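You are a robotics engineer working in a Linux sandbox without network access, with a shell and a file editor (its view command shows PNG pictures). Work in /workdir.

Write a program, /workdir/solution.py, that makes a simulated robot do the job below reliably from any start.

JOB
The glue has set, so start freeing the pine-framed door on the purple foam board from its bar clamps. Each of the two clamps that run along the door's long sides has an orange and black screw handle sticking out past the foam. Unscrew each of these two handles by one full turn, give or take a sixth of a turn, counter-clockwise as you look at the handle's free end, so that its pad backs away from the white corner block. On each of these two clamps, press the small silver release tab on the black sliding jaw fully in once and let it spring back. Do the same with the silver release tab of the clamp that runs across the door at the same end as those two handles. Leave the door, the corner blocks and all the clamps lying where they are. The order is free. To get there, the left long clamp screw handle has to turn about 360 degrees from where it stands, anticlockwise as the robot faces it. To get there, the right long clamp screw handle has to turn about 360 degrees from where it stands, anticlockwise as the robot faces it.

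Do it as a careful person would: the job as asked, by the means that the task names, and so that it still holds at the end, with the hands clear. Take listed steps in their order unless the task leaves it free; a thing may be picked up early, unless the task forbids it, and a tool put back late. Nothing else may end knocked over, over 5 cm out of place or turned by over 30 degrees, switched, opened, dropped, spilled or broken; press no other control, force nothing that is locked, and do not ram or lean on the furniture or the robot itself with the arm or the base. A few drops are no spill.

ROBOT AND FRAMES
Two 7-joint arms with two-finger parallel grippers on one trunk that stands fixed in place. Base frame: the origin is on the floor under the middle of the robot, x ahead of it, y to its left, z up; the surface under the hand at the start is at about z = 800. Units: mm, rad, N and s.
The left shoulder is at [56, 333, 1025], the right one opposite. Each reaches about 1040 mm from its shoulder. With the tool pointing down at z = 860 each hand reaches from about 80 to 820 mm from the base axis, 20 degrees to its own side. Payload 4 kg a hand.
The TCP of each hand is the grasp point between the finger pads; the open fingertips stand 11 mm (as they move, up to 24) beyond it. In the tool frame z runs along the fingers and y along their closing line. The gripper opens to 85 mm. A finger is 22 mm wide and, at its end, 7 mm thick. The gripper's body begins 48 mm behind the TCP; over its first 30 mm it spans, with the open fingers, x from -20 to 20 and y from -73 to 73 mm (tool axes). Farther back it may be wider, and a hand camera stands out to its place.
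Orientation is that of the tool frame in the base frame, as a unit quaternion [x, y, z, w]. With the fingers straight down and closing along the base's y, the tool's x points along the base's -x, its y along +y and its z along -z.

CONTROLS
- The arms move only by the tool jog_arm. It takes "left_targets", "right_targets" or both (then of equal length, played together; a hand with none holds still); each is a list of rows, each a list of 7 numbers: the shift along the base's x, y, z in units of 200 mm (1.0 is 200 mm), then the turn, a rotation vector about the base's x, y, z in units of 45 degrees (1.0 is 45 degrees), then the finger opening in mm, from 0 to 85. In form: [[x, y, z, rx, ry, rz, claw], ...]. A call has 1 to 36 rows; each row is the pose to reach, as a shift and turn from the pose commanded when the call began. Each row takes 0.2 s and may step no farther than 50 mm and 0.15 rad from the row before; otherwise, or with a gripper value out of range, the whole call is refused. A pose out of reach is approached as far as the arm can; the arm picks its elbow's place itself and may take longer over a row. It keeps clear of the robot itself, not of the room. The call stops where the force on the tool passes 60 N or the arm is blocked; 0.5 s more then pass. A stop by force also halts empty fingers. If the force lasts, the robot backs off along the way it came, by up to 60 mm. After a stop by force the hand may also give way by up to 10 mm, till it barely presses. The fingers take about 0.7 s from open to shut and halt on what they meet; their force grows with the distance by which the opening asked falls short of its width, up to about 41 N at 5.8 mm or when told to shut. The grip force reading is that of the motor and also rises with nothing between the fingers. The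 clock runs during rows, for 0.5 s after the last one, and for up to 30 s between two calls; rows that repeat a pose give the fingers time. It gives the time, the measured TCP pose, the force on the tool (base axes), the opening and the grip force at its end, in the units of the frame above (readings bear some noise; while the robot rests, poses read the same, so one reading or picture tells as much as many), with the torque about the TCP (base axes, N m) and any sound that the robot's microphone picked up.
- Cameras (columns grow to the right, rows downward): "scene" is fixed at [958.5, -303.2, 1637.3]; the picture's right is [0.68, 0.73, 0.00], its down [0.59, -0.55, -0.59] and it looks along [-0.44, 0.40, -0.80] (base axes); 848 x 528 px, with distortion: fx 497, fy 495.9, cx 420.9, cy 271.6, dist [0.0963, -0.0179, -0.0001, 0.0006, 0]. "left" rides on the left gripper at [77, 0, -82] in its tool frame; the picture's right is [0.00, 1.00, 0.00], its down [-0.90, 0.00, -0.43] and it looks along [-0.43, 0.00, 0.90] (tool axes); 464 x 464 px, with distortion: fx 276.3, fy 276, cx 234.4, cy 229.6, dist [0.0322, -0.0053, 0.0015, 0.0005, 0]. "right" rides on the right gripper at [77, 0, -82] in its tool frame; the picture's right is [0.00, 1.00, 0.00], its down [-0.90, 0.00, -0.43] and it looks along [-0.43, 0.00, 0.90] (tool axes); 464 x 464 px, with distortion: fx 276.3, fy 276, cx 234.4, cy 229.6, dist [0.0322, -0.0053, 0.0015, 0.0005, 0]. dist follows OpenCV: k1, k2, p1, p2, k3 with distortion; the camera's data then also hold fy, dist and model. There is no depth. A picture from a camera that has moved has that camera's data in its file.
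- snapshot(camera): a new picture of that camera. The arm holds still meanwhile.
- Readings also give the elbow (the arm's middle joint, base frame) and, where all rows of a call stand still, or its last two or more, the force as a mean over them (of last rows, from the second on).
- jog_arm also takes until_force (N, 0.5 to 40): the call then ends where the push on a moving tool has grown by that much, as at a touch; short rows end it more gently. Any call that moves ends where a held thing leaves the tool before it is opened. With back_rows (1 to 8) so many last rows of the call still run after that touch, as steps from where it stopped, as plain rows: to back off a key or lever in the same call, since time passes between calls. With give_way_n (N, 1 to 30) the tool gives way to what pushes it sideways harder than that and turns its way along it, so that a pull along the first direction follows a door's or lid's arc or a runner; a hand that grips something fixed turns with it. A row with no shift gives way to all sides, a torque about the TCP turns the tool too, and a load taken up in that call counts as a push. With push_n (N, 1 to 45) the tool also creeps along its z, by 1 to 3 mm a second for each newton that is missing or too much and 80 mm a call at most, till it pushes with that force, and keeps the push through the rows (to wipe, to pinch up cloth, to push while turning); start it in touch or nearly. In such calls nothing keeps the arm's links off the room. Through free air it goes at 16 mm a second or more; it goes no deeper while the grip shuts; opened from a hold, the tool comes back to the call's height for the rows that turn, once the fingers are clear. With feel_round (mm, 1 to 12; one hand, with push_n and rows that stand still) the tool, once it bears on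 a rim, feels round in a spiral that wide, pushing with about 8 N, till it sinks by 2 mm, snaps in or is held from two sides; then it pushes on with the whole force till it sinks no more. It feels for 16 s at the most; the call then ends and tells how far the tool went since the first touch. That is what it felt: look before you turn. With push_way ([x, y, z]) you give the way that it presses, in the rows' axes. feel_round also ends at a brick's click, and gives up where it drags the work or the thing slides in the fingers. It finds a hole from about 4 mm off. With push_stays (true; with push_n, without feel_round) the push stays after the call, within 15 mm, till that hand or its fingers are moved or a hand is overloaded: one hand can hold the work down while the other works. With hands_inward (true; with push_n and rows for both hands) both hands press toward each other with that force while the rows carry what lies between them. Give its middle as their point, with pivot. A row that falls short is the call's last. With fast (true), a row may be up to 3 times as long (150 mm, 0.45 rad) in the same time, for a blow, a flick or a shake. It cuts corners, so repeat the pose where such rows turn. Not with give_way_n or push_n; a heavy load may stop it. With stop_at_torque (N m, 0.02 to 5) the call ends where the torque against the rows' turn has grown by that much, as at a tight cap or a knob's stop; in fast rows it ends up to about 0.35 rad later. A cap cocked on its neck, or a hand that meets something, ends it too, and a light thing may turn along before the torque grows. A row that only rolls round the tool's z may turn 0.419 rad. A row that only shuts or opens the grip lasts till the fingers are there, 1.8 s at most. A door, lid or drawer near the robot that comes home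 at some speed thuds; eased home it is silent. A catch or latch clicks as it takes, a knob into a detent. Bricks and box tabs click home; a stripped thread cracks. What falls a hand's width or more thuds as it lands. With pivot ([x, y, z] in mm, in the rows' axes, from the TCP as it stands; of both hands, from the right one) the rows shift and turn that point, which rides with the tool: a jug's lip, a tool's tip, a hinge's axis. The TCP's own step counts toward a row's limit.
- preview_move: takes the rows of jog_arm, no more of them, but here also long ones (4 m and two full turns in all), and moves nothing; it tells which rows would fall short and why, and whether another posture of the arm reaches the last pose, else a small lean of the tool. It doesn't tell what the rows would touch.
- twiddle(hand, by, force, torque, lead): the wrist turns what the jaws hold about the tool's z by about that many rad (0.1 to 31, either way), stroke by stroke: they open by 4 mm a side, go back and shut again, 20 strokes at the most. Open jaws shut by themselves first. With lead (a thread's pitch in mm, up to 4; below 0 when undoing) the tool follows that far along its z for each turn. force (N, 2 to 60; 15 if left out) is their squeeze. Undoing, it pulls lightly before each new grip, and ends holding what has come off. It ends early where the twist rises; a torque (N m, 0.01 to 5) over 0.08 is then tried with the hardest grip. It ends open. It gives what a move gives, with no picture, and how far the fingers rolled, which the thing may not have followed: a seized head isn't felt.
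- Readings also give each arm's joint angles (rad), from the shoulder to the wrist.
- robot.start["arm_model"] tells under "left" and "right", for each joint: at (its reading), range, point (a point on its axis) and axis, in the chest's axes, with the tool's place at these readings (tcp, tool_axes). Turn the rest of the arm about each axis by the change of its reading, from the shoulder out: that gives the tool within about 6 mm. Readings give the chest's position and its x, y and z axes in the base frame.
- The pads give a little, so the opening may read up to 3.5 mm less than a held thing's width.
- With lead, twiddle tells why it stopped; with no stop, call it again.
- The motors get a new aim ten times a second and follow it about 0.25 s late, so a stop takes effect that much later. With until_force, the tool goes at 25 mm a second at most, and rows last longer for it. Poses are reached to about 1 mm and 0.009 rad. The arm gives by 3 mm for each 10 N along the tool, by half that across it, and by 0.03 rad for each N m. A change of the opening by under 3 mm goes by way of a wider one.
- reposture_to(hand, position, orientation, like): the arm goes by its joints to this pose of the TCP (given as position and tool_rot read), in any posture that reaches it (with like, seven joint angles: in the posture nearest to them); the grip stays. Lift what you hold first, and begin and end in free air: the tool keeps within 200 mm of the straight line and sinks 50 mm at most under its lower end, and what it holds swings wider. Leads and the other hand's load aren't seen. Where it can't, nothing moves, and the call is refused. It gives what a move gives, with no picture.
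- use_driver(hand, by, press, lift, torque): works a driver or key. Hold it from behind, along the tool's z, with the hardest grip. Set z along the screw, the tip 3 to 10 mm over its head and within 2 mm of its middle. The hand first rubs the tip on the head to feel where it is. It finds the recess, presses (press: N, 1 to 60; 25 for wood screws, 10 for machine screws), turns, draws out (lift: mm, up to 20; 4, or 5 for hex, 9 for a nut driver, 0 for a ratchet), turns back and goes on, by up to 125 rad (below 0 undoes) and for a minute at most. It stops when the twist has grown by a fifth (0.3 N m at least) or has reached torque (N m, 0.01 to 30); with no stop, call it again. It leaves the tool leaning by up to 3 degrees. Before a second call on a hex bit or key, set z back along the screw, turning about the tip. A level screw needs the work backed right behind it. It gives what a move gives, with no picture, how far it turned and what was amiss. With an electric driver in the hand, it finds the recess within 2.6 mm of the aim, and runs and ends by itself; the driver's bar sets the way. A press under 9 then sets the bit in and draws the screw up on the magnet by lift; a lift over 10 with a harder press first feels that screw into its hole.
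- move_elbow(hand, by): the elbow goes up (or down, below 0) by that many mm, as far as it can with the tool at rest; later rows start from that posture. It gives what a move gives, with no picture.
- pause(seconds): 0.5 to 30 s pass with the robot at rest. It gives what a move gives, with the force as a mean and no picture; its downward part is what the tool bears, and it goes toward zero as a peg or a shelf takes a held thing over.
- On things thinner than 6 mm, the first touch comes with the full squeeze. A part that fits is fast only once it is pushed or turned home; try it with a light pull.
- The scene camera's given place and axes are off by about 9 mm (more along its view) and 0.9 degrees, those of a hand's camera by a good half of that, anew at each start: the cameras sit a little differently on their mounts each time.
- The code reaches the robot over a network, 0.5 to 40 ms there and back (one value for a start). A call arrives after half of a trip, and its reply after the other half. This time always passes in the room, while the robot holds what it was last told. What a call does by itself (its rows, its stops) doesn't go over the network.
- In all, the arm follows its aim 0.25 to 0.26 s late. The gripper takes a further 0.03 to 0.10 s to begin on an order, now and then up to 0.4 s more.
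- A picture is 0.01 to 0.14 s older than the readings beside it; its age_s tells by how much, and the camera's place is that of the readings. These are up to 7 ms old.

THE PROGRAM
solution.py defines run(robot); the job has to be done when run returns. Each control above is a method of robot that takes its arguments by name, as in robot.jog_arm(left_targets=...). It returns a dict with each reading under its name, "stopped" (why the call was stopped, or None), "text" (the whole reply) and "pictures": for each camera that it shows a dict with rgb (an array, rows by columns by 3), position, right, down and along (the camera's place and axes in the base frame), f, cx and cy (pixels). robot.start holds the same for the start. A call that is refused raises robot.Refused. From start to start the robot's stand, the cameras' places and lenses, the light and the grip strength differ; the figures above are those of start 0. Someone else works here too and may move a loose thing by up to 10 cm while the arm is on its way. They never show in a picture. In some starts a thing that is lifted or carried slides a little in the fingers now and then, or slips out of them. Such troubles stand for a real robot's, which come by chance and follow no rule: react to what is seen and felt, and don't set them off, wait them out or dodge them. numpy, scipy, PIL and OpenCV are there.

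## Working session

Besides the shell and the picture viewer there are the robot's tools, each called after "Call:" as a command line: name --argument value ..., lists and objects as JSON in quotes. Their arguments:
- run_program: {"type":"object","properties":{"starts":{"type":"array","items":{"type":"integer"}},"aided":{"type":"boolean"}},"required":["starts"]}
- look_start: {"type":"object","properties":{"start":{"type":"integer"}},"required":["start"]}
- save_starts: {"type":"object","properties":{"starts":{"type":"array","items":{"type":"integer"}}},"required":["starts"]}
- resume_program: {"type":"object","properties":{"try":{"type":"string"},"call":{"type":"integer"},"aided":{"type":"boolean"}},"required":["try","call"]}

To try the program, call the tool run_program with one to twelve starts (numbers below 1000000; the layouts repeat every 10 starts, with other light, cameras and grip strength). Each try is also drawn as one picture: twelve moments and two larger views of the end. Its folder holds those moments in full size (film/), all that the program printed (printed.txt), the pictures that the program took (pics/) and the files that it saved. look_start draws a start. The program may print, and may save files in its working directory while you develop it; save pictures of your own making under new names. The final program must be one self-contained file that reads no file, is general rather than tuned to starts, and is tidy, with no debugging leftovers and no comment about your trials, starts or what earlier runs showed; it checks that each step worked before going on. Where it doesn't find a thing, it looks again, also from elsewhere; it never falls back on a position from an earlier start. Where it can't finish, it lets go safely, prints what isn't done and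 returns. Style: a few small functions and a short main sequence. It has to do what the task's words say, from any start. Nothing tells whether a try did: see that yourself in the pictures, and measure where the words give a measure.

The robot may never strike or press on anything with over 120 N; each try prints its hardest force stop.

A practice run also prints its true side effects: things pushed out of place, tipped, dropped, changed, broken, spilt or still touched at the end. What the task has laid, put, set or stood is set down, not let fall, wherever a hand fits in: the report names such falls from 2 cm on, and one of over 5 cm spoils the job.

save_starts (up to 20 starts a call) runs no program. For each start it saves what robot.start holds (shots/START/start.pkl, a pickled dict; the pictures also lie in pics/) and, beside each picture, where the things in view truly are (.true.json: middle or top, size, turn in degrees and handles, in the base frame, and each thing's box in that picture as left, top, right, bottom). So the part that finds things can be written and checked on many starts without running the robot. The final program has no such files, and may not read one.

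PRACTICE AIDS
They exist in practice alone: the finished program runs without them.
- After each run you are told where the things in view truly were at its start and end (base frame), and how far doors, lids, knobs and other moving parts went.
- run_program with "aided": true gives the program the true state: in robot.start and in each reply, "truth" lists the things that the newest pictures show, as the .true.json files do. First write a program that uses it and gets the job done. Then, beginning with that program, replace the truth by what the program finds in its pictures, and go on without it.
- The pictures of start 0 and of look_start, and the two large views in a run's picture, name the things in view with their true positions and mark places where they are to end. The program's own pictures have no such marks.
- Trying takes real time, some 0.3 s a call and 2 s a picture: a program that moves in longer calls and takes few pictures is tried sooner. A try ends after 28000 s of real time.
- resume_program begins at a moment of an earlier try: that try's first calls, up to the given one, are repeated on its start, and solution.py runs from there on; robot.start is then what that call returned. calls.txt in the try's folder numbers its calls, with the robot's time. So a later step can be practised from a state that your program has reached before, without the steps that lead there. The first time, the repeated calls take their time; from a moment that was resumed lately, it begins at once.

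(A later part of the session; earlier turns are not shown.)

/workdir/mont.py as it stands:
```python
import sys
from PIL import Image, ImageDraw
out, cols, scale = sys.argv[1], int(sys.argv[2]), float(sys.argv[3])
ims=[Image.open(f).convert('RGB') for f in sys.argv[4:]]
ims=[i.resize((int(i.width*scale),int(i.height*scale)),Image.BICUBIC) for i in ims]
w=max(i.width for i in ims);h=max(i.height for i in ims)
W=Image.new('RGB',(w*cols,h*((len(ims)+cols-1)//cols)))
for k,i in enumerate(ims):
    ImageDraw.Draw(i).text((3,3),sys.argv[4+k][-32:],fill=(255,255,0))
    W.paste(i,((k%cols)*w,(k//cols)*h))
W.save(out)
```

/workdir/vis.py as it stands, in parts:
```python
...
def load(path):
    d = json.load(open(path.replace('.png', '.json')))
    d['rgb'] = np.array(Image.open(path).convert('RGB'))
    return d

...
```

Call:
run_program --starts '[0,1,2,3,4,7,9,11]' --aided true

```text
start 0: the program ran to its end; ended at 42 s after 32 calls; force stops 0; side effects: none; picture: runs/005_start0/film.png
truly, at the start (base frame, mm): left long clamp screw handle middle [651.0, 232.0, 852.0], turned to 0.0 degrees (shut -3888.0, open 216.0); right long clamp screw handle middle [656.0, -77.0, 852.0], turned to -0.0 degrees (shut -3024.0, open 1080.0); left long clamp clutch tab middle [689.0, 267.0, 853.0], turned to -0.0 degrees (shut 0.0, open 9.0); right long clamp clutch tab middle [700.0, -127.0, 853.0], turned to -0.0 degrees (shut 0.0, open 9.0); near cross clamp clutch tab middle [795.0, -193.0, 837.0], turned to -0.0 degrees (shut 0.0, open 9.0); steel nail middle [565.0, 660.0, 846.0], slid to 0.0 (shut -12.0, open 20.0); right long clamp sliding jaw middle [715.0, -142.0, 853.0], slid to 871.4 (shut 68.0, open 1000.0); pine scrap middle [590.0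, -280.0, 809.0], turned -20.0 degrees; pine block with nails middle [565.0, 720.0, 819.0], turned -90.0 degrees; copper nail middle [565.0, 790.0, 846.0], slid to 0.0 (shut -12.0, open 20.0); right long clamp swivel pad middle [762.0, -85.0, 852.0], slid to -0.0 (shut -21.0, open 8.0); near cross clamp sliding jaw middle [779.0, -178.0, 837.0], slid to 458.2 (shut 68.0, open 1000.0); near cross clamp middle [799.0, -225.0, 837.0], turned -90.0 degrees; battery pack middle [525.0, -406.0, 826.0], turned -90.0 degrees; corner block middle [834.0, -72.0, 838.0], turned 0.0 degrees; cordless driver middle [618.0, -410.0, 826.0], turned -90.0 degrees
truly, at the end (base frame, mm): left long clamp screw handle middle [651.0, 232.0, 852.0], turned to 0.0 degrees (shut -3888.0, open 216.0); right long clamp screw handle middle [656.0, -77.0, 852.0], turned to -0.0 degrees (shut -3024.0, open 1080.0); left long clamp clutch tab middle [689.0, 267.0, 853.0], turned to -0.0 degrees (shut 0.0, open 9.0); right long clamp clutch tab middle [700.0, -127.0, 853.0], turned to -0.0 degrees (shut 0.0, open 9.0); near cross clamp clutch tab middle [795.0, -193.0, 837.0], turned to -0.0 degrees (shut 0.0, open 9.0); near cross clamp sliding jaw middle [779.0, -178.0, 837.0], slid to 458.2 (shut 68.0, open 1000.0); right long clamp sliding jaw middle [715.0, -142.0, 853.0], slid to 871.4 (shut 68.0, open 1000.0); near cross clamp screw handle middle [836.0, -240.0, 837.0], turned to 0.0 degrees (shut -2131.0, open 1973.0); right long clamp swivel pad middle [762.0, -85.0, 852.0], slid to -0.0 (shut -21.0, open 8.0); near cross clamp swivel pad middle [836.0, -136.0, 837.0], slid to 0.0 (shut -15.0, open 14.0); corner block middle [834.0, -72.0, 838.0], turned 0.0 degrees; near cross clamp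 middle [799.0, -225.0, 837.0], turned -90.0 degrees; torn plastic scrap middle [872.0, -302.0, 826.0], turned -90.0 degrees; long-nose pliers arm middle [898.0, -274.0, 835.0], turned to 0.0 degrees (shut -11.0, open 22.0); pine scrap middle [590.0, -280.0, 809.0], turned -20.0 degrees; driver direction switch middle [692.0, -387.0, 826.0], slid to 0.0 (shut 0.0, open 14.0)
truly, parts that move: left long clamp screw handle turns from -3888 (shut) to 216 (open) degrees: 0 at the start, 0 to 0 on the way, 0 at the end; right long clamp screw handle turns from -3024 (shut) to 1080 (open) degrees: -0 at the start, -0 to -0 on the way, -0 at the end; left long clamp clutch tab turns from 0 (shut) to 9 (open) degrees: -0 at the start, -0 to -0 on the way, -0 at the end; right long clamp clutch tab turns from 0 (shut) to 9 (open) degrees: -0 at the start, -0 to -0 on the way, -0 at the end; near cross clamp clutch tab turns from 0 (shut) to 9 (open) degrees: -0 at the start, -0 to -0 on the way, -0 at the end; steel nail slides from -12 (shut) to 20 (open) mm: 0 at the start, 0 to 0 on the way, 0 at the end; right long clamp sliding jaw slides from 68 (shut) to 1000 (open) mm: 871.4 at the start, 871.4 to 871.4 on the way, 871.4 at the end; copper nail slides from -12 (shut) to 20 (open) mm: 0 at the start, 0 to 0 on the way, 0 at the end

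start 1: the program ran to its end; ended at 41 s after 32 calls; force stops 0; side effects: none; picture: runs/005_start1/film.png
truly, at the start (base frame, mm): left long clamp screw handle middle [701.0, 182.0, 852.0], turned to 0.0 degrees (shut -3888.0, open 216.0); right long clamp screw handle middle [706.0, -127.0, 852.0], turned to -0.0 degrees (shut -3024.0, open 1080.0); left long clamp clutch tab middle [739.0, 217.0, 853.0], turned to -0.0 degrees (shut 0.0, open 9.0); right long clamp clutch tab middle [750.0, -177.0, 853.0], turned to -0.0 degrees (shut 0.0, open 9.0); near cross clamp clutch tab middle [845.0, -243.0, 837.0], turned to -0.0 degrees (shut 0.0, open 9.0); steel nail middle [615.0, 610.0, 846.0], slid to 0.0 (shut -12.0, open 20.0); copper nail middle [615.0, 740.0, 846.0], slid to 0.0 (shut -12.0, open 20.0); pine block with nails middle [615.0, 670.0, 819.0], turned -90.0 degrees; pine scrap middle [610.0, 900.0, 809.0], turned -120.0 degrees; sander switch middle [755.0, 709.0, 857.0], slid to 0.0 (shut 0.0, open 16.0); pine scrap middle [640.0, -330.0, 809.0], turned -20.0 degrees; right long clamp sliding jaw middle [765.0, -191.0, 853.0], slid to 871.4 (shut 68.0, open 1000.0); cordless palm sander middle [790.0, 717.0, 855.0], turned -90.0 degrees; battery pack middle [790.0, 783.0, 866.0], turned -90.0 degrees; sander pad middle [790.0, 700.0, 808.0], turned to 0.0 degrees (shut 0.0, open 360.0); battery pack middle [575.0, -456.0, 826.0], turned -90.0 degrees
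truly, at the end (base frame, mm): left long clamp screw handle middle [701.0, 182.0, 852.0], turned to 0.0 degrees (shut -3888.0, open 216.0); right long clamp screw handle middle [706.0, -127.0, 852.0], turned to -0.0 degrees (shut -3024.0, open 1080.0); left long clamp clutch tab middle [739.0, 217.0, 853.0], turned to -0.0 degrees (shut 0.0, open 9.0); right long clamp clutch tab middle [750.0, -177.0, 853.0], turned to -0.0 degrees (shut 0.0, open 9.0); near cross clamp clutch tab middle [845.0, -243.0, 837.0], turned to -0.0 degrees (shut 0.0, open 9.0); near cross clamp sliding jaw middle [829.0, -228.0, 837.0], slid to 458.2 (shut 68.0, open 1000.0); right long clamp sliding jaw middle [765.0, -191.0, 853.0], slid to 871.4 (shut 68.0, open 1000.0); near cross clamp screw handle middle [886.0, -290.0, 837.0], turned to 0.0 degrees (shut -2131.0, open 1973.0); right long clamp swivel pad middle [812.0, -135.0, 852.0], slid to -0.0 (shut -21.0, open 8.0); near cross clamp swivel pad middle [886.0, -186.0, 837.0], slid to 0.0 (shut -15.0, open 14.0); corner block middle [884.0, -122.0, 838.0], turned 0.0 degrees; near cross clamp middle [849.0, -275.0, 837.0], turned -90.0 degrees; torn plastic scrap middle [922.0, -352.0, 826.0], turned -90.0 degrees; long-nose pliers arm middle [948.0, -324.0, 835.0], turned to 0.0 degrees (shut -11.0, open 22.0); pine scrap middle [640.0, -330.0, 809.0], turned -20.0 degrees; long-nose pliers middle [979.0, -360.0, 836.0], turned -119.0 degrees
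truly, parts that move: left long clamp screw handle turns from -3888 (shut) to 216 (open) degrees: 0 at the start, 0 to 0 on the way, 0 at the end; right long clamp screw handle turns from -3024 (shut) to 1080 (open) degrees: -0 at the start, -0 to -0 on the way, -0 at the end; left long clamp clutch tab turns from 0 (shut) to 9 (open) degrees: -0 at the start, -0 to -0 on the way, -0 at the end; right long clamp clutch tab turns from 0 (shut) to 9 (open) degrees: -0 at the start, -0 to -0 on the way, -0 at the end; near cross clamp clutch tab turns from 0 (shut) to 9 (open) degrees: -0 at the start, -0 to -0 on the way, -0 at the end; steel nail slides from -12 (shut) to 20 (open) mm: 0 at the start, 0 to 0 on the way, 0 at the end; copper nail slides from -12 (shut) to 20 (open) mm: 0 at the start, 0 to 0 on the way, 0 at the end; sander switch slides from 0 (shut) to 16 (open) mm: 0 at the start, 0 to 0 on the way, 0 at the end
[ 816.5 -255.   925.1] right p [ 814.3 -256.9  922.3] f [-0.2, -0.9, -0.5] m [0.01, 0.02, 0.01] open 85.2 0.1 q [0.166, 0.887, 0.124, 0.967, -0.068, 0.86, -0.077] stop None

start 2: the program ran to its end; ended at 30 s after 32 calls; force stops 0; side effects: none; picture: runs/005_start2/film.png
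truly, at the start (base frame, mm): left long clamp screw handle middle [651.0, 182.0, 852.0], turned to 0.0 degrees (shut -3888.0, open 216.0); right long clamp screw handle middle [656.0, -127.0, 852.0], turned to -0.0 degrees (shut -3024.0, open 1080.0); left long clamp clutch tab middle [689.0, 217.0, 853.0], turned to -0.0 degrees (shut 0.0, open 9.0); right long clamp clutch tab middle [700.0, -177.0, 853.0], turned to -0.0 degrees (shut 0.0, open 9.0); near cross clamp clutch tab middle [795.0, -243.0, 837.0], turned to -0.0 degrees (shut 0.0, open 9.0); left long clamp sliding jaw middle [704.0, 234.0, 853.0], slid to 876.5 (shut 68.0, open 1000.0); pine scrap middle [590.0, -330.0, 809.0], turned -20.0 degrees; right long clamp sliding jaw middle [715.0, -192.0, 853.0], slid to 871.4 (shut 68.0, open 1000.0); left long clamp swivel pad middle [758.0, 176.0, 852.0], slid to 0.0 (shut -27.0, open 2.0); battery pack middle [525.0, -456.0, 826.0], turned -90.0 degrees; right long clamp swivel pad middle [762.0, -135.0, 852.0], slid to -0.0 (shut -21.0, open 8.0); near cross clamp sliding jaw middle [779.0, -228.0, 837.0], slid to 458.2 (shut 68.0, open 1000.0); corner block middle [834.0, 166.0, 838.0], turned -90.0 degrees; cordless driver middle [618.0, -460.0, 826.0], turned -90.0 degrees; near cross clamp middle [799.0, -275.0, 837.0], turned -90.0 degrees; driver trigger middle [624.0, -472.0, 826.0], slid to -0.0 (shut 0.0, open 8.0)
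truly, at the end (base frame, mm): left long clamp screw handle middle [651.0, 182.0, 852.0], turned to 0.0 degrees (shut -3888.0, open 216.0); right long clamp screw handle middle [656.0, -127.0, 852.0], turned to -0.0 degrees (shut -3024.0, open 1080.0); left long clamp clutch tab middle [689.0, 217.0, 853.0], turned to -0.0 degrees (shut 0.0, open 9.0); right long clamp clutch tab middle [700.0, -177.0, 853.0], turned to -0.0 degrees (shut 0.0, open 9.0); near cross clamp clutch tab middle [795.0, -243.0, 837.0], turned to -0.0 degrees (shut 0.0, open 9.0); near cross clamp sliding jaw middle [779.0, -228.0, 837.0], slid to 458.2 (shut 68.0, open 1000.0); right long clamp sliding jaw middle [715.0, -192.0, 853.0], slid to 871.4 (shut 68.0, open 1000.0); near cross clamp screw handle middle [836.0, -290.0, 837.0], turned to 0.0 degrees (shut -2131.0, open 1973.0); right long clamp swivel pad middle [762.0, -135.0, 852.0], slid to -0.0 (shut -21.0, open 8.0); near cross clamp swivel pad middle [836.0, -186.0, 837.0], slid to 0.0 (shut -15.0, open 14.0); corner block middle [834.0, -122.0, 838.0], turned 0.0 degrees; near cross clamp middle [799.0, -275.0, 837.0], turned -90.0 degrees; torn plastic scrap middle [872.0, -352.0, 826.0], turned -90.0 degrees; long-nose pliers arm middle [898.0, -324.0, 835.0], turned to 0.0 degrees (shut -11.0, open 22.0); pine scrap middle [590.0, -330.0, 809.0], turned -20.0 degrees; driver direction switch middle [692.0, -437.0, 826.0], slid to 0.0 (shut 0.0, open 14.0)
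truly, parts that move: left long clamp screw handle turns from -3888 (shut) to 216 (open) degrees: 0 at the start, 0 to 0 on the way, 0 at the end; right long clamp screw handle turns from -3024 (shut) to 1080 (open) degrees: -0 at the start, -0 to -0 on the way, -0 at the end; left long clamp clutch tab turns from 0 (shut) to 9 (open) degrees: -0 at the start, -0 to -0 on the way, -0 at the end; right long clamp clutch tab turns from 0 (shut) to 9 (open) degrees: -0 at the start, -0 to -0 on the way, -0 at the end; near cross clamp clutch tab turns from 0 (shut) to 9 (open) degrees: -0 at the start, -0 to -0 on the way, -0 at the end; left long clamp sliding jaw slides from 68 (shut) to 1000 (open) mm: 876.5 at the start, 876.5 to 876.5 on the way, 876.5 at the end; right long clamp sliding jaw slides from 68 (shut) to 1000 (open) mm: 871.4 at the start, 871.4 to 871.4 on the way, 871.4 at the end; left long clamp swivel pad slides from -27 (shut) to 2 (open) mm: 0 at the start, 0 to 0 on the way, 0 at the end
[590.1 212.6 992.5] left p [585.  202.9 991.8] f [0.2, -0.8, -0.1] m [0.04, 0.03, 0.0] open 85.2 0.0 q [-0.269, 1.321, -2.07, 1.4, 1.571, 2.051, 3.061] stop None
[540.  182.  975.2] left p [583.  201.3 990.5] f [-0.8, 0.3, -0.4] m [0.01, -0.03, 0.0] open 85.2 0.1 q [-0.269, 1.319, -2.065, 1.415, 1.571, 2.047, 3.058] stop None
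[593.9 131.5 976.9] left p [582.2 200.8 990.7] f [-0.7, -0.4, 0.0] m [-0.03, 0.02, 0.03] open 85.2 0.0 q [-0.267, 1.319, -2.065, 1.417, 1.569, 2.047, 3.054] stop None
[626.7 182.  965.1] left p [582.1 200.7 990.8] f [0.8, 0.5, 1.5] m [-0.02, 0.0, 0.0] open 85.2 0.0 q [-0.269, 1.318, -2.063, 1.426, 1.573, 2.046, 3.058] stop None
[661.4 220.  925.1] left p [582.1 200.8 990.8] f [0.2, 0.0, -0.3] m [0.01, -0.01, -0.01] open 85.2 0.0 q [-0.269, 1.318, -2.063, 1.426, 1.573, 2.046, 3.058] stop None

start 3: the program ran to its end; ended at 31 s after 32 calls; force stops 0; side effects: none; picture: runs/005_start3/film.png
truly, at the start (base frame, mm): left long clamp screw handle middle [651.0, 232.0, 852.0], turned to 0.0 degrees (shut -3888.0, open 216.0); right long clamp screw handle middle [656.0, -77.0, 852.0], turned to -0.0 degrees (shut -3024.0, open 1080.0); left long clamp clutch tab middle [689.0, 267.0, 853.0], turned to -0.0 degrees (shut 0.0, open 9.0); right long clamp clutch tab middle [700.0, -127.0, 853.0], turned to -0.0 degrees (shut 0.0, open 9.0); near cross clamp clutch tab middle [795.0, -193.0, 837.0], turned to -0.0 degrees (shut 0.0, open 9.0); pine scrap middle [590.0, -280.0, 809.0], turned -20.0 degrees; battery pack middle [525.0, -406.0, 826.0], turned -90.0 degrees; right long clamp sliding jaw middle [715.0, -142.0, 853.0], slid to 871.4 (shut 68.0, open 1000.0); cordless driver middle [618.0, -410.0, 826.0], turned -90.0 degrees; driver trigger middle [624.0, -422.0, 826.0], slid to -0.0 (shut 0.0, open 8.0); left long clamp sliding jaw middle [704.0, 284.0, 853.0], slid to 876.5 (shut 68.0, open 1000.0); driver direction switch middle [692.0, -387.0, 826.0], slid to 0.0 (shut 0.0, open 14.0); left long clamp swivel pad middle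 [758.0, 226.0, 852.0], slid to 0.0 (shut -27.0, open 2.0); near cross clamp sliding jaw middle [779.0, -178.0, 837.0], slid to 458.2 (shut 68.0, open 1000.0); right long clamp swivel pad middle [762.0, -85.0, 852.0], slid to -0.0 (shut -21.0, open 8.0); driver chuck middle [665.0, -491.0, 826.0], turned to 0.0 degrees (shut 0.0, open 360.0)
truly, at the end (base frame, mm): left long clamp screw handle middle [651.0, 232.0, 852.0], turned to 0.0 degrees (shut -3888.0, open 216.0); right long clamp screw handle middle [656.0, -77.0, 852.0], turned to -0.0 degrees (shut -3024.0, open 1080.0); left long clamp clutch tab middle [689.0, 267.0, 853.0], turned to -0.0 degrees (shut 0.0, open 9.0); right long clamp clutch tab middle [700.0, -127.0, 853.0], turned to -0.0 degrees (shut 0.0, open 9.0); near cross clamp clutch tab middle [795.0, -193.0, 837.0], turned to -0.0 degrees (shut 0.0, open 9.0); near cross clamp sliding jaw middle [779.0, -178.0, 837.0], slid to 458.2 (shut 68.0, open 1000.0); right long clamp sliding jaw middle [715.0, -142.0, 853.0], slid to 871.4 (shut 68.0, open 1000.0); near cross clamp screw handle middle [836.0, -240.0, 837.0], turned to 0.0 degrees (shut -2131.0, open 1973.0); right long clamp swivel pad middle [762.0, -85.0, 852.0], slid to -0.0 (shut -21.0, open 8.0); near cross clamp swivel pad middle [836.0, -136.0, 837.0], slid to 0.0 (shut -15.0, open 14.0); corner block middle [834.0, -72.0, 838.0], turned 0.0 degrees; near cross clamp middle [799.0, -225.0, 837.0], turned -90.0 degrees; torn plastic scrap middle [872.0, -302.0, 826.0], turned -90.0 degrees; long-nose pliers arm middle [898.0, -274.0, 835.0], turned to 0.0 degrees (shut -11.0, open 22.0); pine scrap middle [590.0, -280.0, 809.0], turned -20.0 degrees; driver direction switch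 middle [692.0, -387.0, 826.0], slid to 0.0 (shut 0.0, open 14.0)
truly, parts that move: left long clamp screw handle turns from -3888 (shut) to 216 (open) degrees: 0 at the start, 0 to 0 on the way, 0 at the end; right long clamp screw handle turns from -3024 (shut) to 1080 (open) degrees: -0 at the start, -0 to -0 on the way, -0 at the end; left long clamp clutch tab turns from 0 (shut) to 9 (open) degrees: -0 at the start, -0 to -0 on the way, -0 at the end; right long clamp clutch tab turns from 0 (shut) to 9 (open) degrees: -0 at the start, -0 to -0 on the way, -0 at the end; near cross clamp clutch tab turns from 0 (shut) to 9 (open) degrees: -0 at the start, -0 to -0 on the way, -0 at the end; right long clamp sliding jaw slides from 68 (shut) to 1000 (open) mm: 871.4 at the start, 871.4 to 871.4 on the way, 871.4 at the end; driver trigger slides from 0 (shut) to 8 (open) mm: -0 at the start, -0 to -0 on the way, -0 at the end; left long clamp sliding jaw slides from 68 (shut) to 1000 (open) mm: 876.5 at the start, 876.5 to 876.5 on the way, 876.5 at the end
[590.1 262.6 992.5] left p [586.3 252.9 992.7] f [-0.4, -0.1, 0.5] m [0.03, 0.0, -0.02] open 85.2 0.0 q [-0.38, 1.319, -2.079, 1.433, 1.546, 2.042, 3.061] stop None
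[540.  232.  975.2] left p [585.7 253.2 992.7] f [0.1, -0.1, 0.5] m [0.04, 0.03, -0.01] open 85.2 0.0 q [-0.38, 1.318, -2.077, 1.435, 1.543, 2.044, 3.058] stop None
[593.9 181.5 976.9] left p [584.7 251.9 992.9] f [0.1, -0.4, -0.3] m [-0.03, 0.02, 0.01] open 85.2 0.2 q [-0.38, 1.318, -2.077, 1.436, 1.541, 2.042, 3.063] stop None
[626.7 232.  965.1] left p [584.8 252.  992.8] f [-0.4, 0.0, 0.0] m [0.03, 0.02, 0.0] open 85.2 0.0 q [-0.38, 1.318, -2.077, 1.436, 1.541, 2.042, 3.063] stop None
[661.4 270.  925.1] left p [584.1 252.6 991.6] f [0.3, 0.2, -0.6] m [-0.04, -0.01, 0.0] open 85.2 0.0 q [-0.384, 1.319, -2.077, 1.442, 1.541, 2.042, 3.06] stop None
[582.  -77.  992.5] right p [578.5 -77.8 994.9] f [0.6, 0.4, 0.4] m [-0.04, -0.01, 0.03] open 85.4 0.0 q [0.021, 0.829, -1.051, 1.131, 0.763, 1.473, 2.21] stop None

start 4: the program ran to its end; ended at 40 s after 32 calls; force stops 0; side effects: none; picture: runs/005_start4/film.png
truly, at the start (base frame, mm): left long clamp screw handle middle [701.0, 182.0, 852.0], turned to 0.0 degrees (shut -3888.0, open 216.0); right long clamp screw handle middle [706.0, -127.0, 852.0], turned to -0.0 degrees (shut -3024.0, open 1080.0); left long clamp clutch tab middle [739.0, 217.0, 853.0], turned to -0.0 degrees (shut 0.0, open 9.0); right long clamp clutch tab middle [750.0, -177.0, 853.0], turned to -0.0 degrees (shut 0.0, open 9.0); near cross clamp clutch tab middle [845.0, -243.0, 837.0], turned to -0.0 degrees (shut 0.0, open 9.0); steel nail middle [615.0, 610.0, 846.0], slid to 0.0 (shut -12.0, open 20.0); copper nail middle [615.0, 740.0, 846.0], slid to 0.0 (shut -12.0, open 20.0); pine block with nails middle [615.0, 670.0, 819.0], turned -90.0 degrees; pine scrap middle [640.0, -330.0, 809.0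], turned -20.0 degrees; pine scrap middle [610.0, 900.0, 809.0], turned -120.0 degrees; sander switch middle [755.0, 709.0, 857.0], slid to 0.0 (shut 0.0, open 16.0); right long clamp sliding jaw middle [765.0, -191.0, 853.0], slid to 871.4 (shut 68.0, open 1000.0); battery pack middle [575.0, -456.0, 826.0], turned -90.0 degrees; cordless palm sander middle [790.0, 717.0, 855.0], turned -90.0 degrees; battery pack middle [790.0, 783.0, 866.0], turned -90.0 degrees; right long clamp swivel pad middle [812.0, -135.0, 852.0], slid to -0.0 (shut -21.0, open 8.0)
truly, at the end (base frame, mm): left long clamp screw handle middle [701.0, 182.0, 852.0], turned to 0.0 degrees (shut -3888.0, open 216.0); right long clamp screw handle middle [706.0, -127.0, 852.0], turned to -0.0 degrees (shut -3024.0, open 1080.0); left long clamp clutch tab middle [739.0, 217.0, 853.0], turned to -0.0 degrees (shut 0.0, open 9.0); right long clamp clutch tab middle [750.0, -177.0, 853.0], turned to -0.0 degrees (shut 0.0, open 9.0); near cross clamp clutch tab middle [845.0, -243.0, 837.0], turned to -0.0 degrees (shut 0.0, open 9.0); near cross clamp sliding jaw middle [829.0, -228.0, 837.0], slid to 458.2 (shut 68.0, open 1000.0); right long clamp sliding jaw middle [765.0, -191.0, 853.0], slid to 871.4 (shut 68.0, open 1000.0); near cross clamp screw handle middle [886.0, -290.0, 837.0], turned to 0.0 degrees (shut -2131.0, open 1973.0); right long clamp swivel pad middle [812.0, -135.0, 852.0], slid to -0.0 (shut -21.0, open 8.0); near cross clamp swivel pad middle [886.0, -186.0, 837.0], slid to 0.0 (shut -15.0, open 14.0); corner block middle [884.0, -122.0, 838.0], turned 0.0 degrees; near cross clamp middle [849.0, -275.0, 837.0], turned -90.0 degrees; torn plastic scrap middle [922.0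, -352.0, 826.0], turned -90.0 degrees; long-nose pliers arm middle [948.0, -324.0, 835.0], turned to 0.0 degrees (shut -11.0, open 22.0); pine scrap middle [640.0, -330.0, 809.0], turned -20.0 degrees; long-nose pliers middle [979.0, -360.0, 836.0], turned -119.0 degrees
truly, parts that move: left long clamp screw handle turns from -3888 (shut) to 216 (open) degrees: 0 at the start, 0 to 0 on the way, 0 at the end; right long clamp screw handle turns from -3024 (shut) to 1080 (open) degrees: -0 at the start, -0 to -0 on the way, -0 at the end; left long clamp clutch tab turns from 0 (shut) to 9 (open) degrees: -0 at the start, -0 to -0 on the way, -0 at the end; right long clamp clutch tab turns from 0 (shut) to 9 (open) degrees: -0 at the start, -0 to -0 on the way, -0 at the end; near cross clamp clutch tab turns from 0 (shut) to 9 (open) degrees: -0 at the start, -0 to -0 on the way, -0 at the end; steel nail slides from -12 (shut) to 20 (open) mm: 0 at the start, 0 to 0 on the way, 0 at the end; copper nail slides from -12 (shut) to 20 (open) mm: 0 at the start, 0 to 0 on the way, 0 at the end; sander switch slides from 0 (shut) to 16 (open) mm: 0 at the start, 0 to 0 on the way, 0 at the end
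[ 632.  -127.   992.5] right p [ 633.3 -122.4  994. ] f [0.8, -0.6, 0.4] m [-0.02, 0.03, -0.01] open 85.0 0.1 q [-0.005, 0.887, -0.993, 0.965, 0.768, 1.527, 2.386] stop None
[645.1 -96.4 992.5] right p [ 645.8 -101.6  989. ] f [0.1, -0.1, -0.2] m [0.0, -0.01, 0.04] open 85.0 0.0 q [0.11, 0.757, -0.668, 1.087, 0.592, 1.271, 0.836] stop None
[ 816.5 -255.   925.1] right p [ 818.4 -256.5  921.3] f [0.0, 0.4, 0.4] m [0.01, 0.01, -0.01] open 85.0 0.1 q [0.154, 0.899, 0.101, 0.946, -0.051, 0.867, -0.08] stop None

start 7: the program ran to its end; ended at 41 s after 32 calls; force stops 0; side effects: none; picture: runs/005_start7/film.png
truly, at the start (base frame, mm): left long clamp screw handle middle [701.0, 182.0, 852.0], turned to 0.0 degrees (shut -3888.0, open 216.0); right long clamp screw handle middle [706.0, -127.0, 852.0], turned to -0.0 degrees (shut -3024.0, open 1080.0); left long clamp clutch tab middle [739.0, 217.0, 853.0], turned to -0.0 degrees (shut 0.0, open 9.0); right long clamp clutch tab middle [750.0, -177.0, 853.0], turned to -0.0 degrees (shut 0.0, open 9.0); near cross clamp clutch tab middle [845.0, -243.0, 837.0], turned to -0.0 degrees (shut 0.0, open 9.0); steel nail middle [615.0, 610.0, 846.0], slid to 0.0 (shut -12.0, open 20.0); copper nail middle [615.0, 740.0, 846.0], slid to 0.0 (shut -12.0, open 20.0); pine scrap middle [640.0, -330.0, 809.0], turned -20.0 degrees; pine block with nails middle [615.0, 670.0, 819.0], turned -90.0 degrees; battery pack middle [575.0, -456.0, 826.0], turned -90.0 degrees; right long clamp sliding jaw middle [765.0, -192.0, 853.0], slid to 871.4 (shut 68.0, open 1000.0); cordless driver middle [668.0, -460.0, 826.0], turned -90.0 degrees; driver trigger middle [674.0, -472.0, 826.0], slid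 to -0.0 (shut 0.0, open 8.0); driver direction switch middle [742.0, -437.0, 826.0], slid to 0.0 (shut 0.0, open 14.0); pine scrap middle [610.0, 900.0, 809.0], turned -120.0 degrees; sander switch middle [755.0, 709.0, 857.0], slid to 0.0 (shut 0.0, open 16.0)
truly, at the end (base frame, mm): left long clamp screw handle middle [701.0, 182.0, 852.0], turned to 0.0 degrees (shut -3888.0, open 216.0); right long clamp screw handle middle [706.0, -127.0, 852.0], turned to -0.0 degrees (shut -3024.0, open 1080.0); left long clamp clutch tab middle [739.0, 217.0, 853.0], turned to -0.0 degrees (shut 0.0, open 9.0); right long clamp clutch tab middle [750.0, -177.0, 853.0], turned to -0.0 degrees (shut 0.0, open 9.0); near cross clamp clutch tab middle [845.0, -243.0, 837.0], turned to -0.0 degrees (shut 0.0, open 9.0); near cross clamp sliding jaw middle [829.0, -228.0, 837.0], slid to 458.2 (shut 68.0, open 1000.0); right long clamp sliding jaw middle [765.0, -192.0, 853.0], slid to 871.4 (shut 68.0, open 1000.0); near cross clamp screw handle middle [886.0, -290.0, 837.0], turned to 0.0 degrees (shut -2131.0, open 1973.0); right long clamp swivel pad middle [812.0, -135.0, 852.0], slid to -0.0 (shut -21.0, open 8.0); near cross clamp swivel pad middle [886.0, -186.0, 837.0], slid to 0.0 (shut -15.0, open 14.0); corner block middle [884.0, -122.0, 838.0], turned 0.0 degrees; near cross clamp middle [849.0, -275.0, 837.0], turned -90.0 degrees; torn plastic scrap middle [922.0, -352.0, 826.0], turned -90.0 degrees; long-nose pliers arm middle [948.0, -324.0, 835.0], turned to 0.0 degrees (shut -11.0, open 22.0); pine scrap middle [640.0, -330.0, 809.0], turned -20.0 degrees; long-nose pliers middle [979.0, -360.0, 836.0], turned -119.0 degrees
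truly, parts that move: left long clamp screw handle turns from -3888 (shut) to 216 (open) degrees: 0 at the start, 0 to 0 on the way, 0 at the end; right long clamp screw handle turns from -3024 (shut) to 1080 (open) degrees: -0 at the start, -0 to -0 on the way, -0 at the end; left long clamp clutch tab turns from 0 (shut) to 9 (open) degrees: -0 at the start, -0 to -0 on the way, -0 at the end; right long clamp clutch tab turns from 0 (shut) to 9 (open) degrees: -0 at the start, -0 to -0 on the way, -0 at the end; near cross clamp clutch tab turns from 0 (shut) to 9 (open) degrees: -0 at the start, -0 to -0 on the way, -0 at the end; steel nail slides from -12 (shut) to 20 (open) mm: 0 at the start, 0 to 0 on the way, 0 at the end; copper nail slides from -12 (shut) to 20 (open) mm: 0 at the start, 0 to 0 on the way, 0 at the end; right long clamp sliding jaw slides from 68 (shut) to 1000 (open) mm: 871.4 at the start, 871.4 to 871.4 on the way, 871.4 at the end

start 9: the program ran to its end; ended at 32 s after 32 calls; force stops 0; side effects: none; picture: runs/005_start9/film.png
truly, at the start (base frame, mm): left long clamp screw handle middle [651.0, 232.0, 852.0], turned to 0.0 degrees (shut -3888.0, open 216.0); right long clamp screw handle middle [656.0, -77.0, 852.0], turned to -0.0 degrees (shut -3024.0, open 1080.0); left long clamp clutch tab middle [689.0, 267.0, 853.0], turned to -0.0 degrees (shut 0.0, open 9.0); right long clamp clutch tab middle [700.0, -127.0, 853.0], turned to -0.0 degrees (shut 0.0, open 9.0); near cross clamp clutch tab middle [795.0, -193.0, 837.0], turned to -0.0 degrees (shut 0.0, open 9.0); left long clamp sliding jaw middle [704.0, 284.0, 853.0], slid to 876.5 (shut 68.0, open 1000.0); right long clamp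 sliding jaw middle [715.0, -142.0, 853.0], slid to 871.4 (shut 68.0, open 1000.0); pine scrap middle [590.0, -280.0, 809.0], turned -20.0 degrees; left long clamp swivel pad middle [758.0, 226.0, 852.0], slid to 0.0 (shut -27.0, open 2.0); right long clamp swivel pad middle [762.0, -85.0, 852.0], slid to -0.0 (shut -21.0, open 8.0); near cross clamp sliding jaw middle [779.0, -178.0, 837.0], slid to 458.2 (shut 68.0, open 1000.0); near cross clamp middle [799.0, -225.0, 837.0], turned -90.0 degrees; corner block middle [834.0, 216.0, 838.0], turned -90.0 degrees; battery pack middle [525.0, -406.0, 826.0], turned -90.0 degrees; corner block middle [834.0, -72.0, 838.0], turned 0.0 degrees; jig fence middle [743.0, 524.0, 813.0], slid to 0.0 (shut 0.0, open 20.0)
truly, at the end (base frame, mm): left long clamp screw handle middle [651.0, 232.0, 852.0], turned to 0.0 degrees (shut -3888.0, open 216.0); right long clamp screw handle middle [656.0, -77.0, 852.0], turned to -0.0 degrees (shut -3024.0, open 1080.0); left long clamp clutch tab middle [689.0, 267.0, 853.0], turned to -0.0 degrees (shut 0.0, open 9.0); right long clamp clutch tab middle [700.0, -127.0, 853.0], turned to -0.0 degrees (shut 0.0, open 9.0); near cross clamp clutch tab middle [795.0, -193.0, 837.0], turned to -0.0 degrees (shut 0.0, open 9.0); near cross clamp sliding jaw middle [779.0, -178.0, 837.0], slid to 458.2 (shut 68.0, open 1000.0); right long clamp sliding jaw middle [715.0, -142.0, 853.0], slid to 871.4 (shut 68.0, open 1000.0); near cross clamp screw handle middle [836.0, -240.0, 837.0], turned to 0.0 degrees (shut -2131.0, open 1973.0); right long clamp swivel pad middle [762.0, -85.0, 852.0], slid to -0.0 (shut -21.0, open 8.0); near cross clamp swivel pad middle [836.0, -136.0, 837.0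], slid to 0.0 (shut -15.0, open 14.0); corner block middle [834.0, -72.0, 838.0], turned 0.0 degrees; near cross clamp middle [799.0, -225.0, 837.0], turned -90.0 degrees; torn plastic scrap middle [872.0, -302.0, 826.0], turned -90.0 degrees; long-nose pliers arm middle [898.0, -274.0, 835.0], turned to 0.0 degrees (shut -11.0, open 22.0); pine scrap middle [590.0, -280.0, 809.0], turned -20.0 degrees; driver direction switch middle [692.0, -387.0, 826.0], slid to 0.0 (shut 0.0, open 14.0)
truly, parts that move: left long clamp screw handle turns from -3888 (shut) to 216 (open) degrees: 0 at the start, 0 to 0 on the way, 0 at the end; right long clamp screw handle turns from -3024 (shut) to 1080 (open) degrees: -0 at the start, -0 to -0 on the way, -0 at the end; left long clamp clutch tab turns from 0 (shut) to 9 (open) degrees: -0 at the start, -0 to -0 on the way, -0 at the end; right long clamp clutch tab turns from 0 (shut) to 9 (open) degrees: -0 at the start, -0 to -0 on the way, -0 at the end; near cross clamp clutch tab turns from 0 (shut) to 9 (open) degrees: -0 at the start, -0 to -0 on the way, -0 at the end; left long clamp sliding jaw slides from 68 (shut) to 1000 (open) mm: 876.5 at the start, 876.5 to 876.5 on the way, 876.5 at the end; right long clamp sliding jaw slides from 68 (shut) to 1000 (open) mm: 871.4 at the start, 871.4 to 871.4 on the way, 871.4 at the end; left long clamp swivel pad slides from -27 (shut) to 2 (open) mm: 0 at the start, 0 to 0 on the way, 0 at the end
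[590.1 262.6 992.5] left p [582.2 251.8 992.4] f [-0.3, -0.1, -0.6] m [0.0, 0.02, 0.05] open 85.1 0.0 q [-0.38, 1.325, -2.091, 1.45, 1.545, 2.051, 3.063] stop None
[540.  232.  975.2] left p [581.3 251.2 991.3] f [-0.5, -0.2, 0.4] m [0.0, -0.01, 0.03] open 85.1 0.0 q [-0.379, 1.323, -2.082, 1.461, 1.548, 2.051, 3.054] stop None
[593.9 181.5 976.9] left p [580.4 250.9 991.5] f [0.6, -0.8, -0.3] m [0.01, 0.01, 0.01] open 85.1 0.0 q [-0.38, 1.323, -2.084, 1.464, 1.546, 2.049, 3.06] stop None
[626.7 232.  965.1] left p [579.6 249.5 991.4] f [0.9, -0.6, 0.5] m [0.0, -0.02, 0.03] open 85.1 0.1 q [-0.377, 1.321, -2.082, 1.466, 1.545, 2.049, 3.056] stop None
[661.4 270.  925.1] left p [579.3 250.7 990.4] f [-0.4, 0.8, 0.6] m [-0.01, 0.01, 0.0] open 85.1 0.0 q [-0.38, 1.323, -2.082, 1.47, 1.545, 2.047, 3.056] stop None

start 11: the program ran to its end; ended at 40 s after 32 calls; force stops 0; side effects: none; picture: runs/005_start11/film.png
truly, at the start (base frame, mm): left long clamp screw handle middle [701.0, 182.0, 852.0], turned to 0.0 degrees (shut -3888.0, open 216.0); right long clamp screw handle middle [706.0, -127.0, 852.0], turned to -0.0 degrees (shut -3024.0, open 1080.0); left long clamp clutch tab middle [739.0, 217.0, 853.0], turned to -0.0 degrees (shut 0.0, open 9.0); right long clamp clutch tab middle [750.0, -177.0, 853.0], turned to -0.0 degrees (shut 0.0, open 9.0); near cross clamp clutch tab middle [845.0, -243.0, 837.0], turned to -0.0 degrees (shut 0.0, open 9.0); pine scrap middle [640.0, -330.0, 809.0], turned -20.0 degrees; right long clamp sliding jaw middle [765.0, -192.0, 853.0], slid to 871.4 (shut 68.0, open 1000.0); right long clamp swivel pad middle [812.0, -135.0, 852.0], slid to -0.0 (shut -21.0, open 8.0); battery pack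 middle [575.0, -456.0, 826.0], turned -90.0 degrees; near cross clamp sliding jaw middle [829.0, -228.0, 837.0], slid to 458.2 (shut 68.0, open 1000.0); near cross clamp middle [849.0, -275.0, 837.0], turned -90.0 degrees; steel nail middle [615.0, 610.0, 846.0], slid to 0.0 (shut -12.0, open 20.0); cordless driver middle [668.0, -460.0, 826.0], turned -90.0 degrees; corner block middle [884.0, -122.0, 838.0], turned 0.0 degrees; pine block with nails middle [615.0, 670.0, 819.0], turned -90.0 degrees; copper nail middle [615.0, 740.0, 846.0], slid to 0.0 (shut -12.0, open 20.0)
truly, at the end (base frame, mm): left long clamp screw handle middle [701.0, 182.0, 852.0], turned to 0.0 degrees (shut -3888.0, open 216.0); right long clamp screw handle middle [706.0, -127.0, 852.0], turned to -0.0 degrees (shut -3024.0, open 1080.0); left long clamp clutch tab middle [739.0, 217.0, 853.0], turned to -0.0 degrees (shut 0.0, open 9.0); right long clamp clutch tab middle [750.0, -177.0, 853.0], turned to -0.0 degrees (shut 0.0, open 9.0); near cross clamp clutch tab middle [845.0, -243.0, 837.0], turned to -0.0 degrees (shut 0.0, open 9.0); near cross clamp sliding jaw middle [829.0, -228.0, 837.0], slid to 458.2 (shut 68.0, open 1000.0); right long clamp sliding jaw middle [765.0, -192.0, 853.0], slid to 871.4 (shut 68.0, open 1000.0); near cross clamp screw handle middle [886.0, -290.0, 837.0], turned to 0.0 degrees (shut -2131.0, open 1973.0); right long clamp swivel pad middle [812.0, -135.0, 852.0], slid to -0.0 (shut -21.0, open 8.0); near cross clamp swivel pad middle [886.0, -186.0, 837.0], slid to 0.0 (shut -15.0, open 14.0); corner block middle [884.0, -122.0, 838.0], turned 0.0 degrees; near cross clamp middle [849.0, -275.0, 837.0], turned -90.0 degrees; torn plastic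 scrap middle [922.0, -352.0, 826.0], turned -90.0 degrees; long-nose pliers arm middle [948.0, -324.0, 835.0], turned to 0.0 degrees (shut -11.0, open 22.0); pine scrap middle [640.0, -330.0, 809.0], turned -20.0 degrees; long-nose pliers middle [979.0, -360.0, 836.0], turned -119.0 degrees
truly, parts that move: left long clamp screw handle turns from -3888 (shut) to 216 (open) degrees: 0 at the start, 0 to 0 on the way, 0 at the end; right long clamp screw handle turns from -3024 (shut) to 1080 (open) degrees: -0 at the start, -0 to -0 on the way, -0 at the end; left long clamp clutch tab turns from 0 (shut) to 9 (open) degrees: -0 at the start, -0 to -0 on the way, -0 at the end; right long clamp clutch tab turns from 0 (shut) to 9 (open) degrees: -0 at the start, -0 to -0 on the way, -0 at the end; near cross clamp clutch tab turns from 0 (shut) to 9 (open) degrees: -0 at the start, -0 to -0 on the way, -0 at the end; right long clamp sliding jaw slides from 68 (shut) to 1000 (open) mm: 871.4 at the start, 871.4 to 871.4 on the way, 871.4 at the end; right long clamp swivel pad slides from -21 (shut) to 8 (open) mm: -0 at the start, -0 to -0 on the way, -0 at the end; near cross clamp sliding jaw slides from 68 (shut) to 1000 (open) mm: 458.2 at the start, 458.2 to 458.2 on the way, 458.2 at the end
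```

```bash
cd /workdir; python3 -c "
import pickle
for i in range(20):
    d=pickle.load(open(f'shots/{i}/start.pkl','rb'))
    print(i,[round(x,1) for x in d['left_joint angles']],[round(x,1) for x in d['right_joint angles']], round(d['pictures']['left']['f']),round(d['pictures']['right']['f']), d['pictures']['left']['rgb'].shape[:2])
" | head -12; fs=""; for s in 0 1 4 7; do l=($(ls runs/005_start$s/pics/*_left.png)); r=($(ls runs/005_start$s/pics/*_right.png)); fs="$fs ${l[5]} ${l[6]} ${r[6]} ${r[7]}"; done; python3 mont.py v/m.png 4 0.85 $fs
```

```text
0 [-0.9, 0.4, -0.1, 1.5, 0.1, 1.2, -2.4] [0.1, 0.6, -0.6, 1.3, 0.3, 1.3, 2.5] 276 276 (464, 464)
1 [-0.7, 0.4, 0.1, 1.5, -0.1, 1.2, -2.3] [-0.1, 0.3, -0.7, 1.4, 0.2, 1.5, 2.5] 276 276 (464, 464)
2 [-0.1, 0.6, -0.7, 1.4, 0.4, 1.3, 2.5] [-0.3, 0.5, -0.9, 1.4, 0.4, 1.4, 2.5] 276 276 (464, 464)
3 [-0.2, 0.5, -0.9, 1.4, 0.4, 1.4, 2.5] [-0.4, 0.5, -1.0, 1.6, 0.5, 1.3, 2.5] 276 276 (464, 464)
4 [-0.5, 0.4, 0.3, 1.4, -0.1, 1.4, -2.3] [-0.1, 0.3, -0.8, 1.5, 0.2, 1.4, 2.5] 276 276 (464, 464)
5 [-0.1, 0.4, -0.4, 1.5, 0.2, 1.3, 2.8] [-0.2, 0.5, -0.8, 1.4, 0.4, 1.4, 2.5] 276 276 (464, 464)
6 [-0.2, 0.5, -0.9, 1.4, 0.4, 1.4, 2.5] [0.0, 0.6, -0.7, 1.3, 0.4, 1.4, 2.4] 276 276 (464, 464)
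7 [-0.5, 0.4, 0.3, 1.4, -0.1, 1.4, -2.3] [-0.6, 0.6, -1.3, 1.5, 0.6, 1.5, 2.4] 276 276 (464, 464)
8 [-0.6, 0.4, 0.2, 1.4, -0.1, 1.3, -2.3] [-0.1, 0.3, -0.8, 1.4, 0.2, 1.5, 2.5] 276 276 (464, 464)
9 [-0.4, 0.6, -0.8, 1.4, 0.4, 1.3, 2.8] [0.0, 0.6, -0.6, 1.3, 0.3, 1.4, 2.5] 276 276 (464, 464)
10 [-0.9, 0.4, -0.0, 1.4, 0.0, 1.3, -2.3] [0.1, 0.4, -0.6, 1.5, 0.2, 1.4, 2.4] 276 276 (464, 464)
11 [-0.7, 0.1, 0.1, 1.7, -0.0, 1.3, -2.4] [-0.1, 0.6, -0.8, 1.3, 0.4, 1.4, 2.5] 276 276 (464, 464)
```

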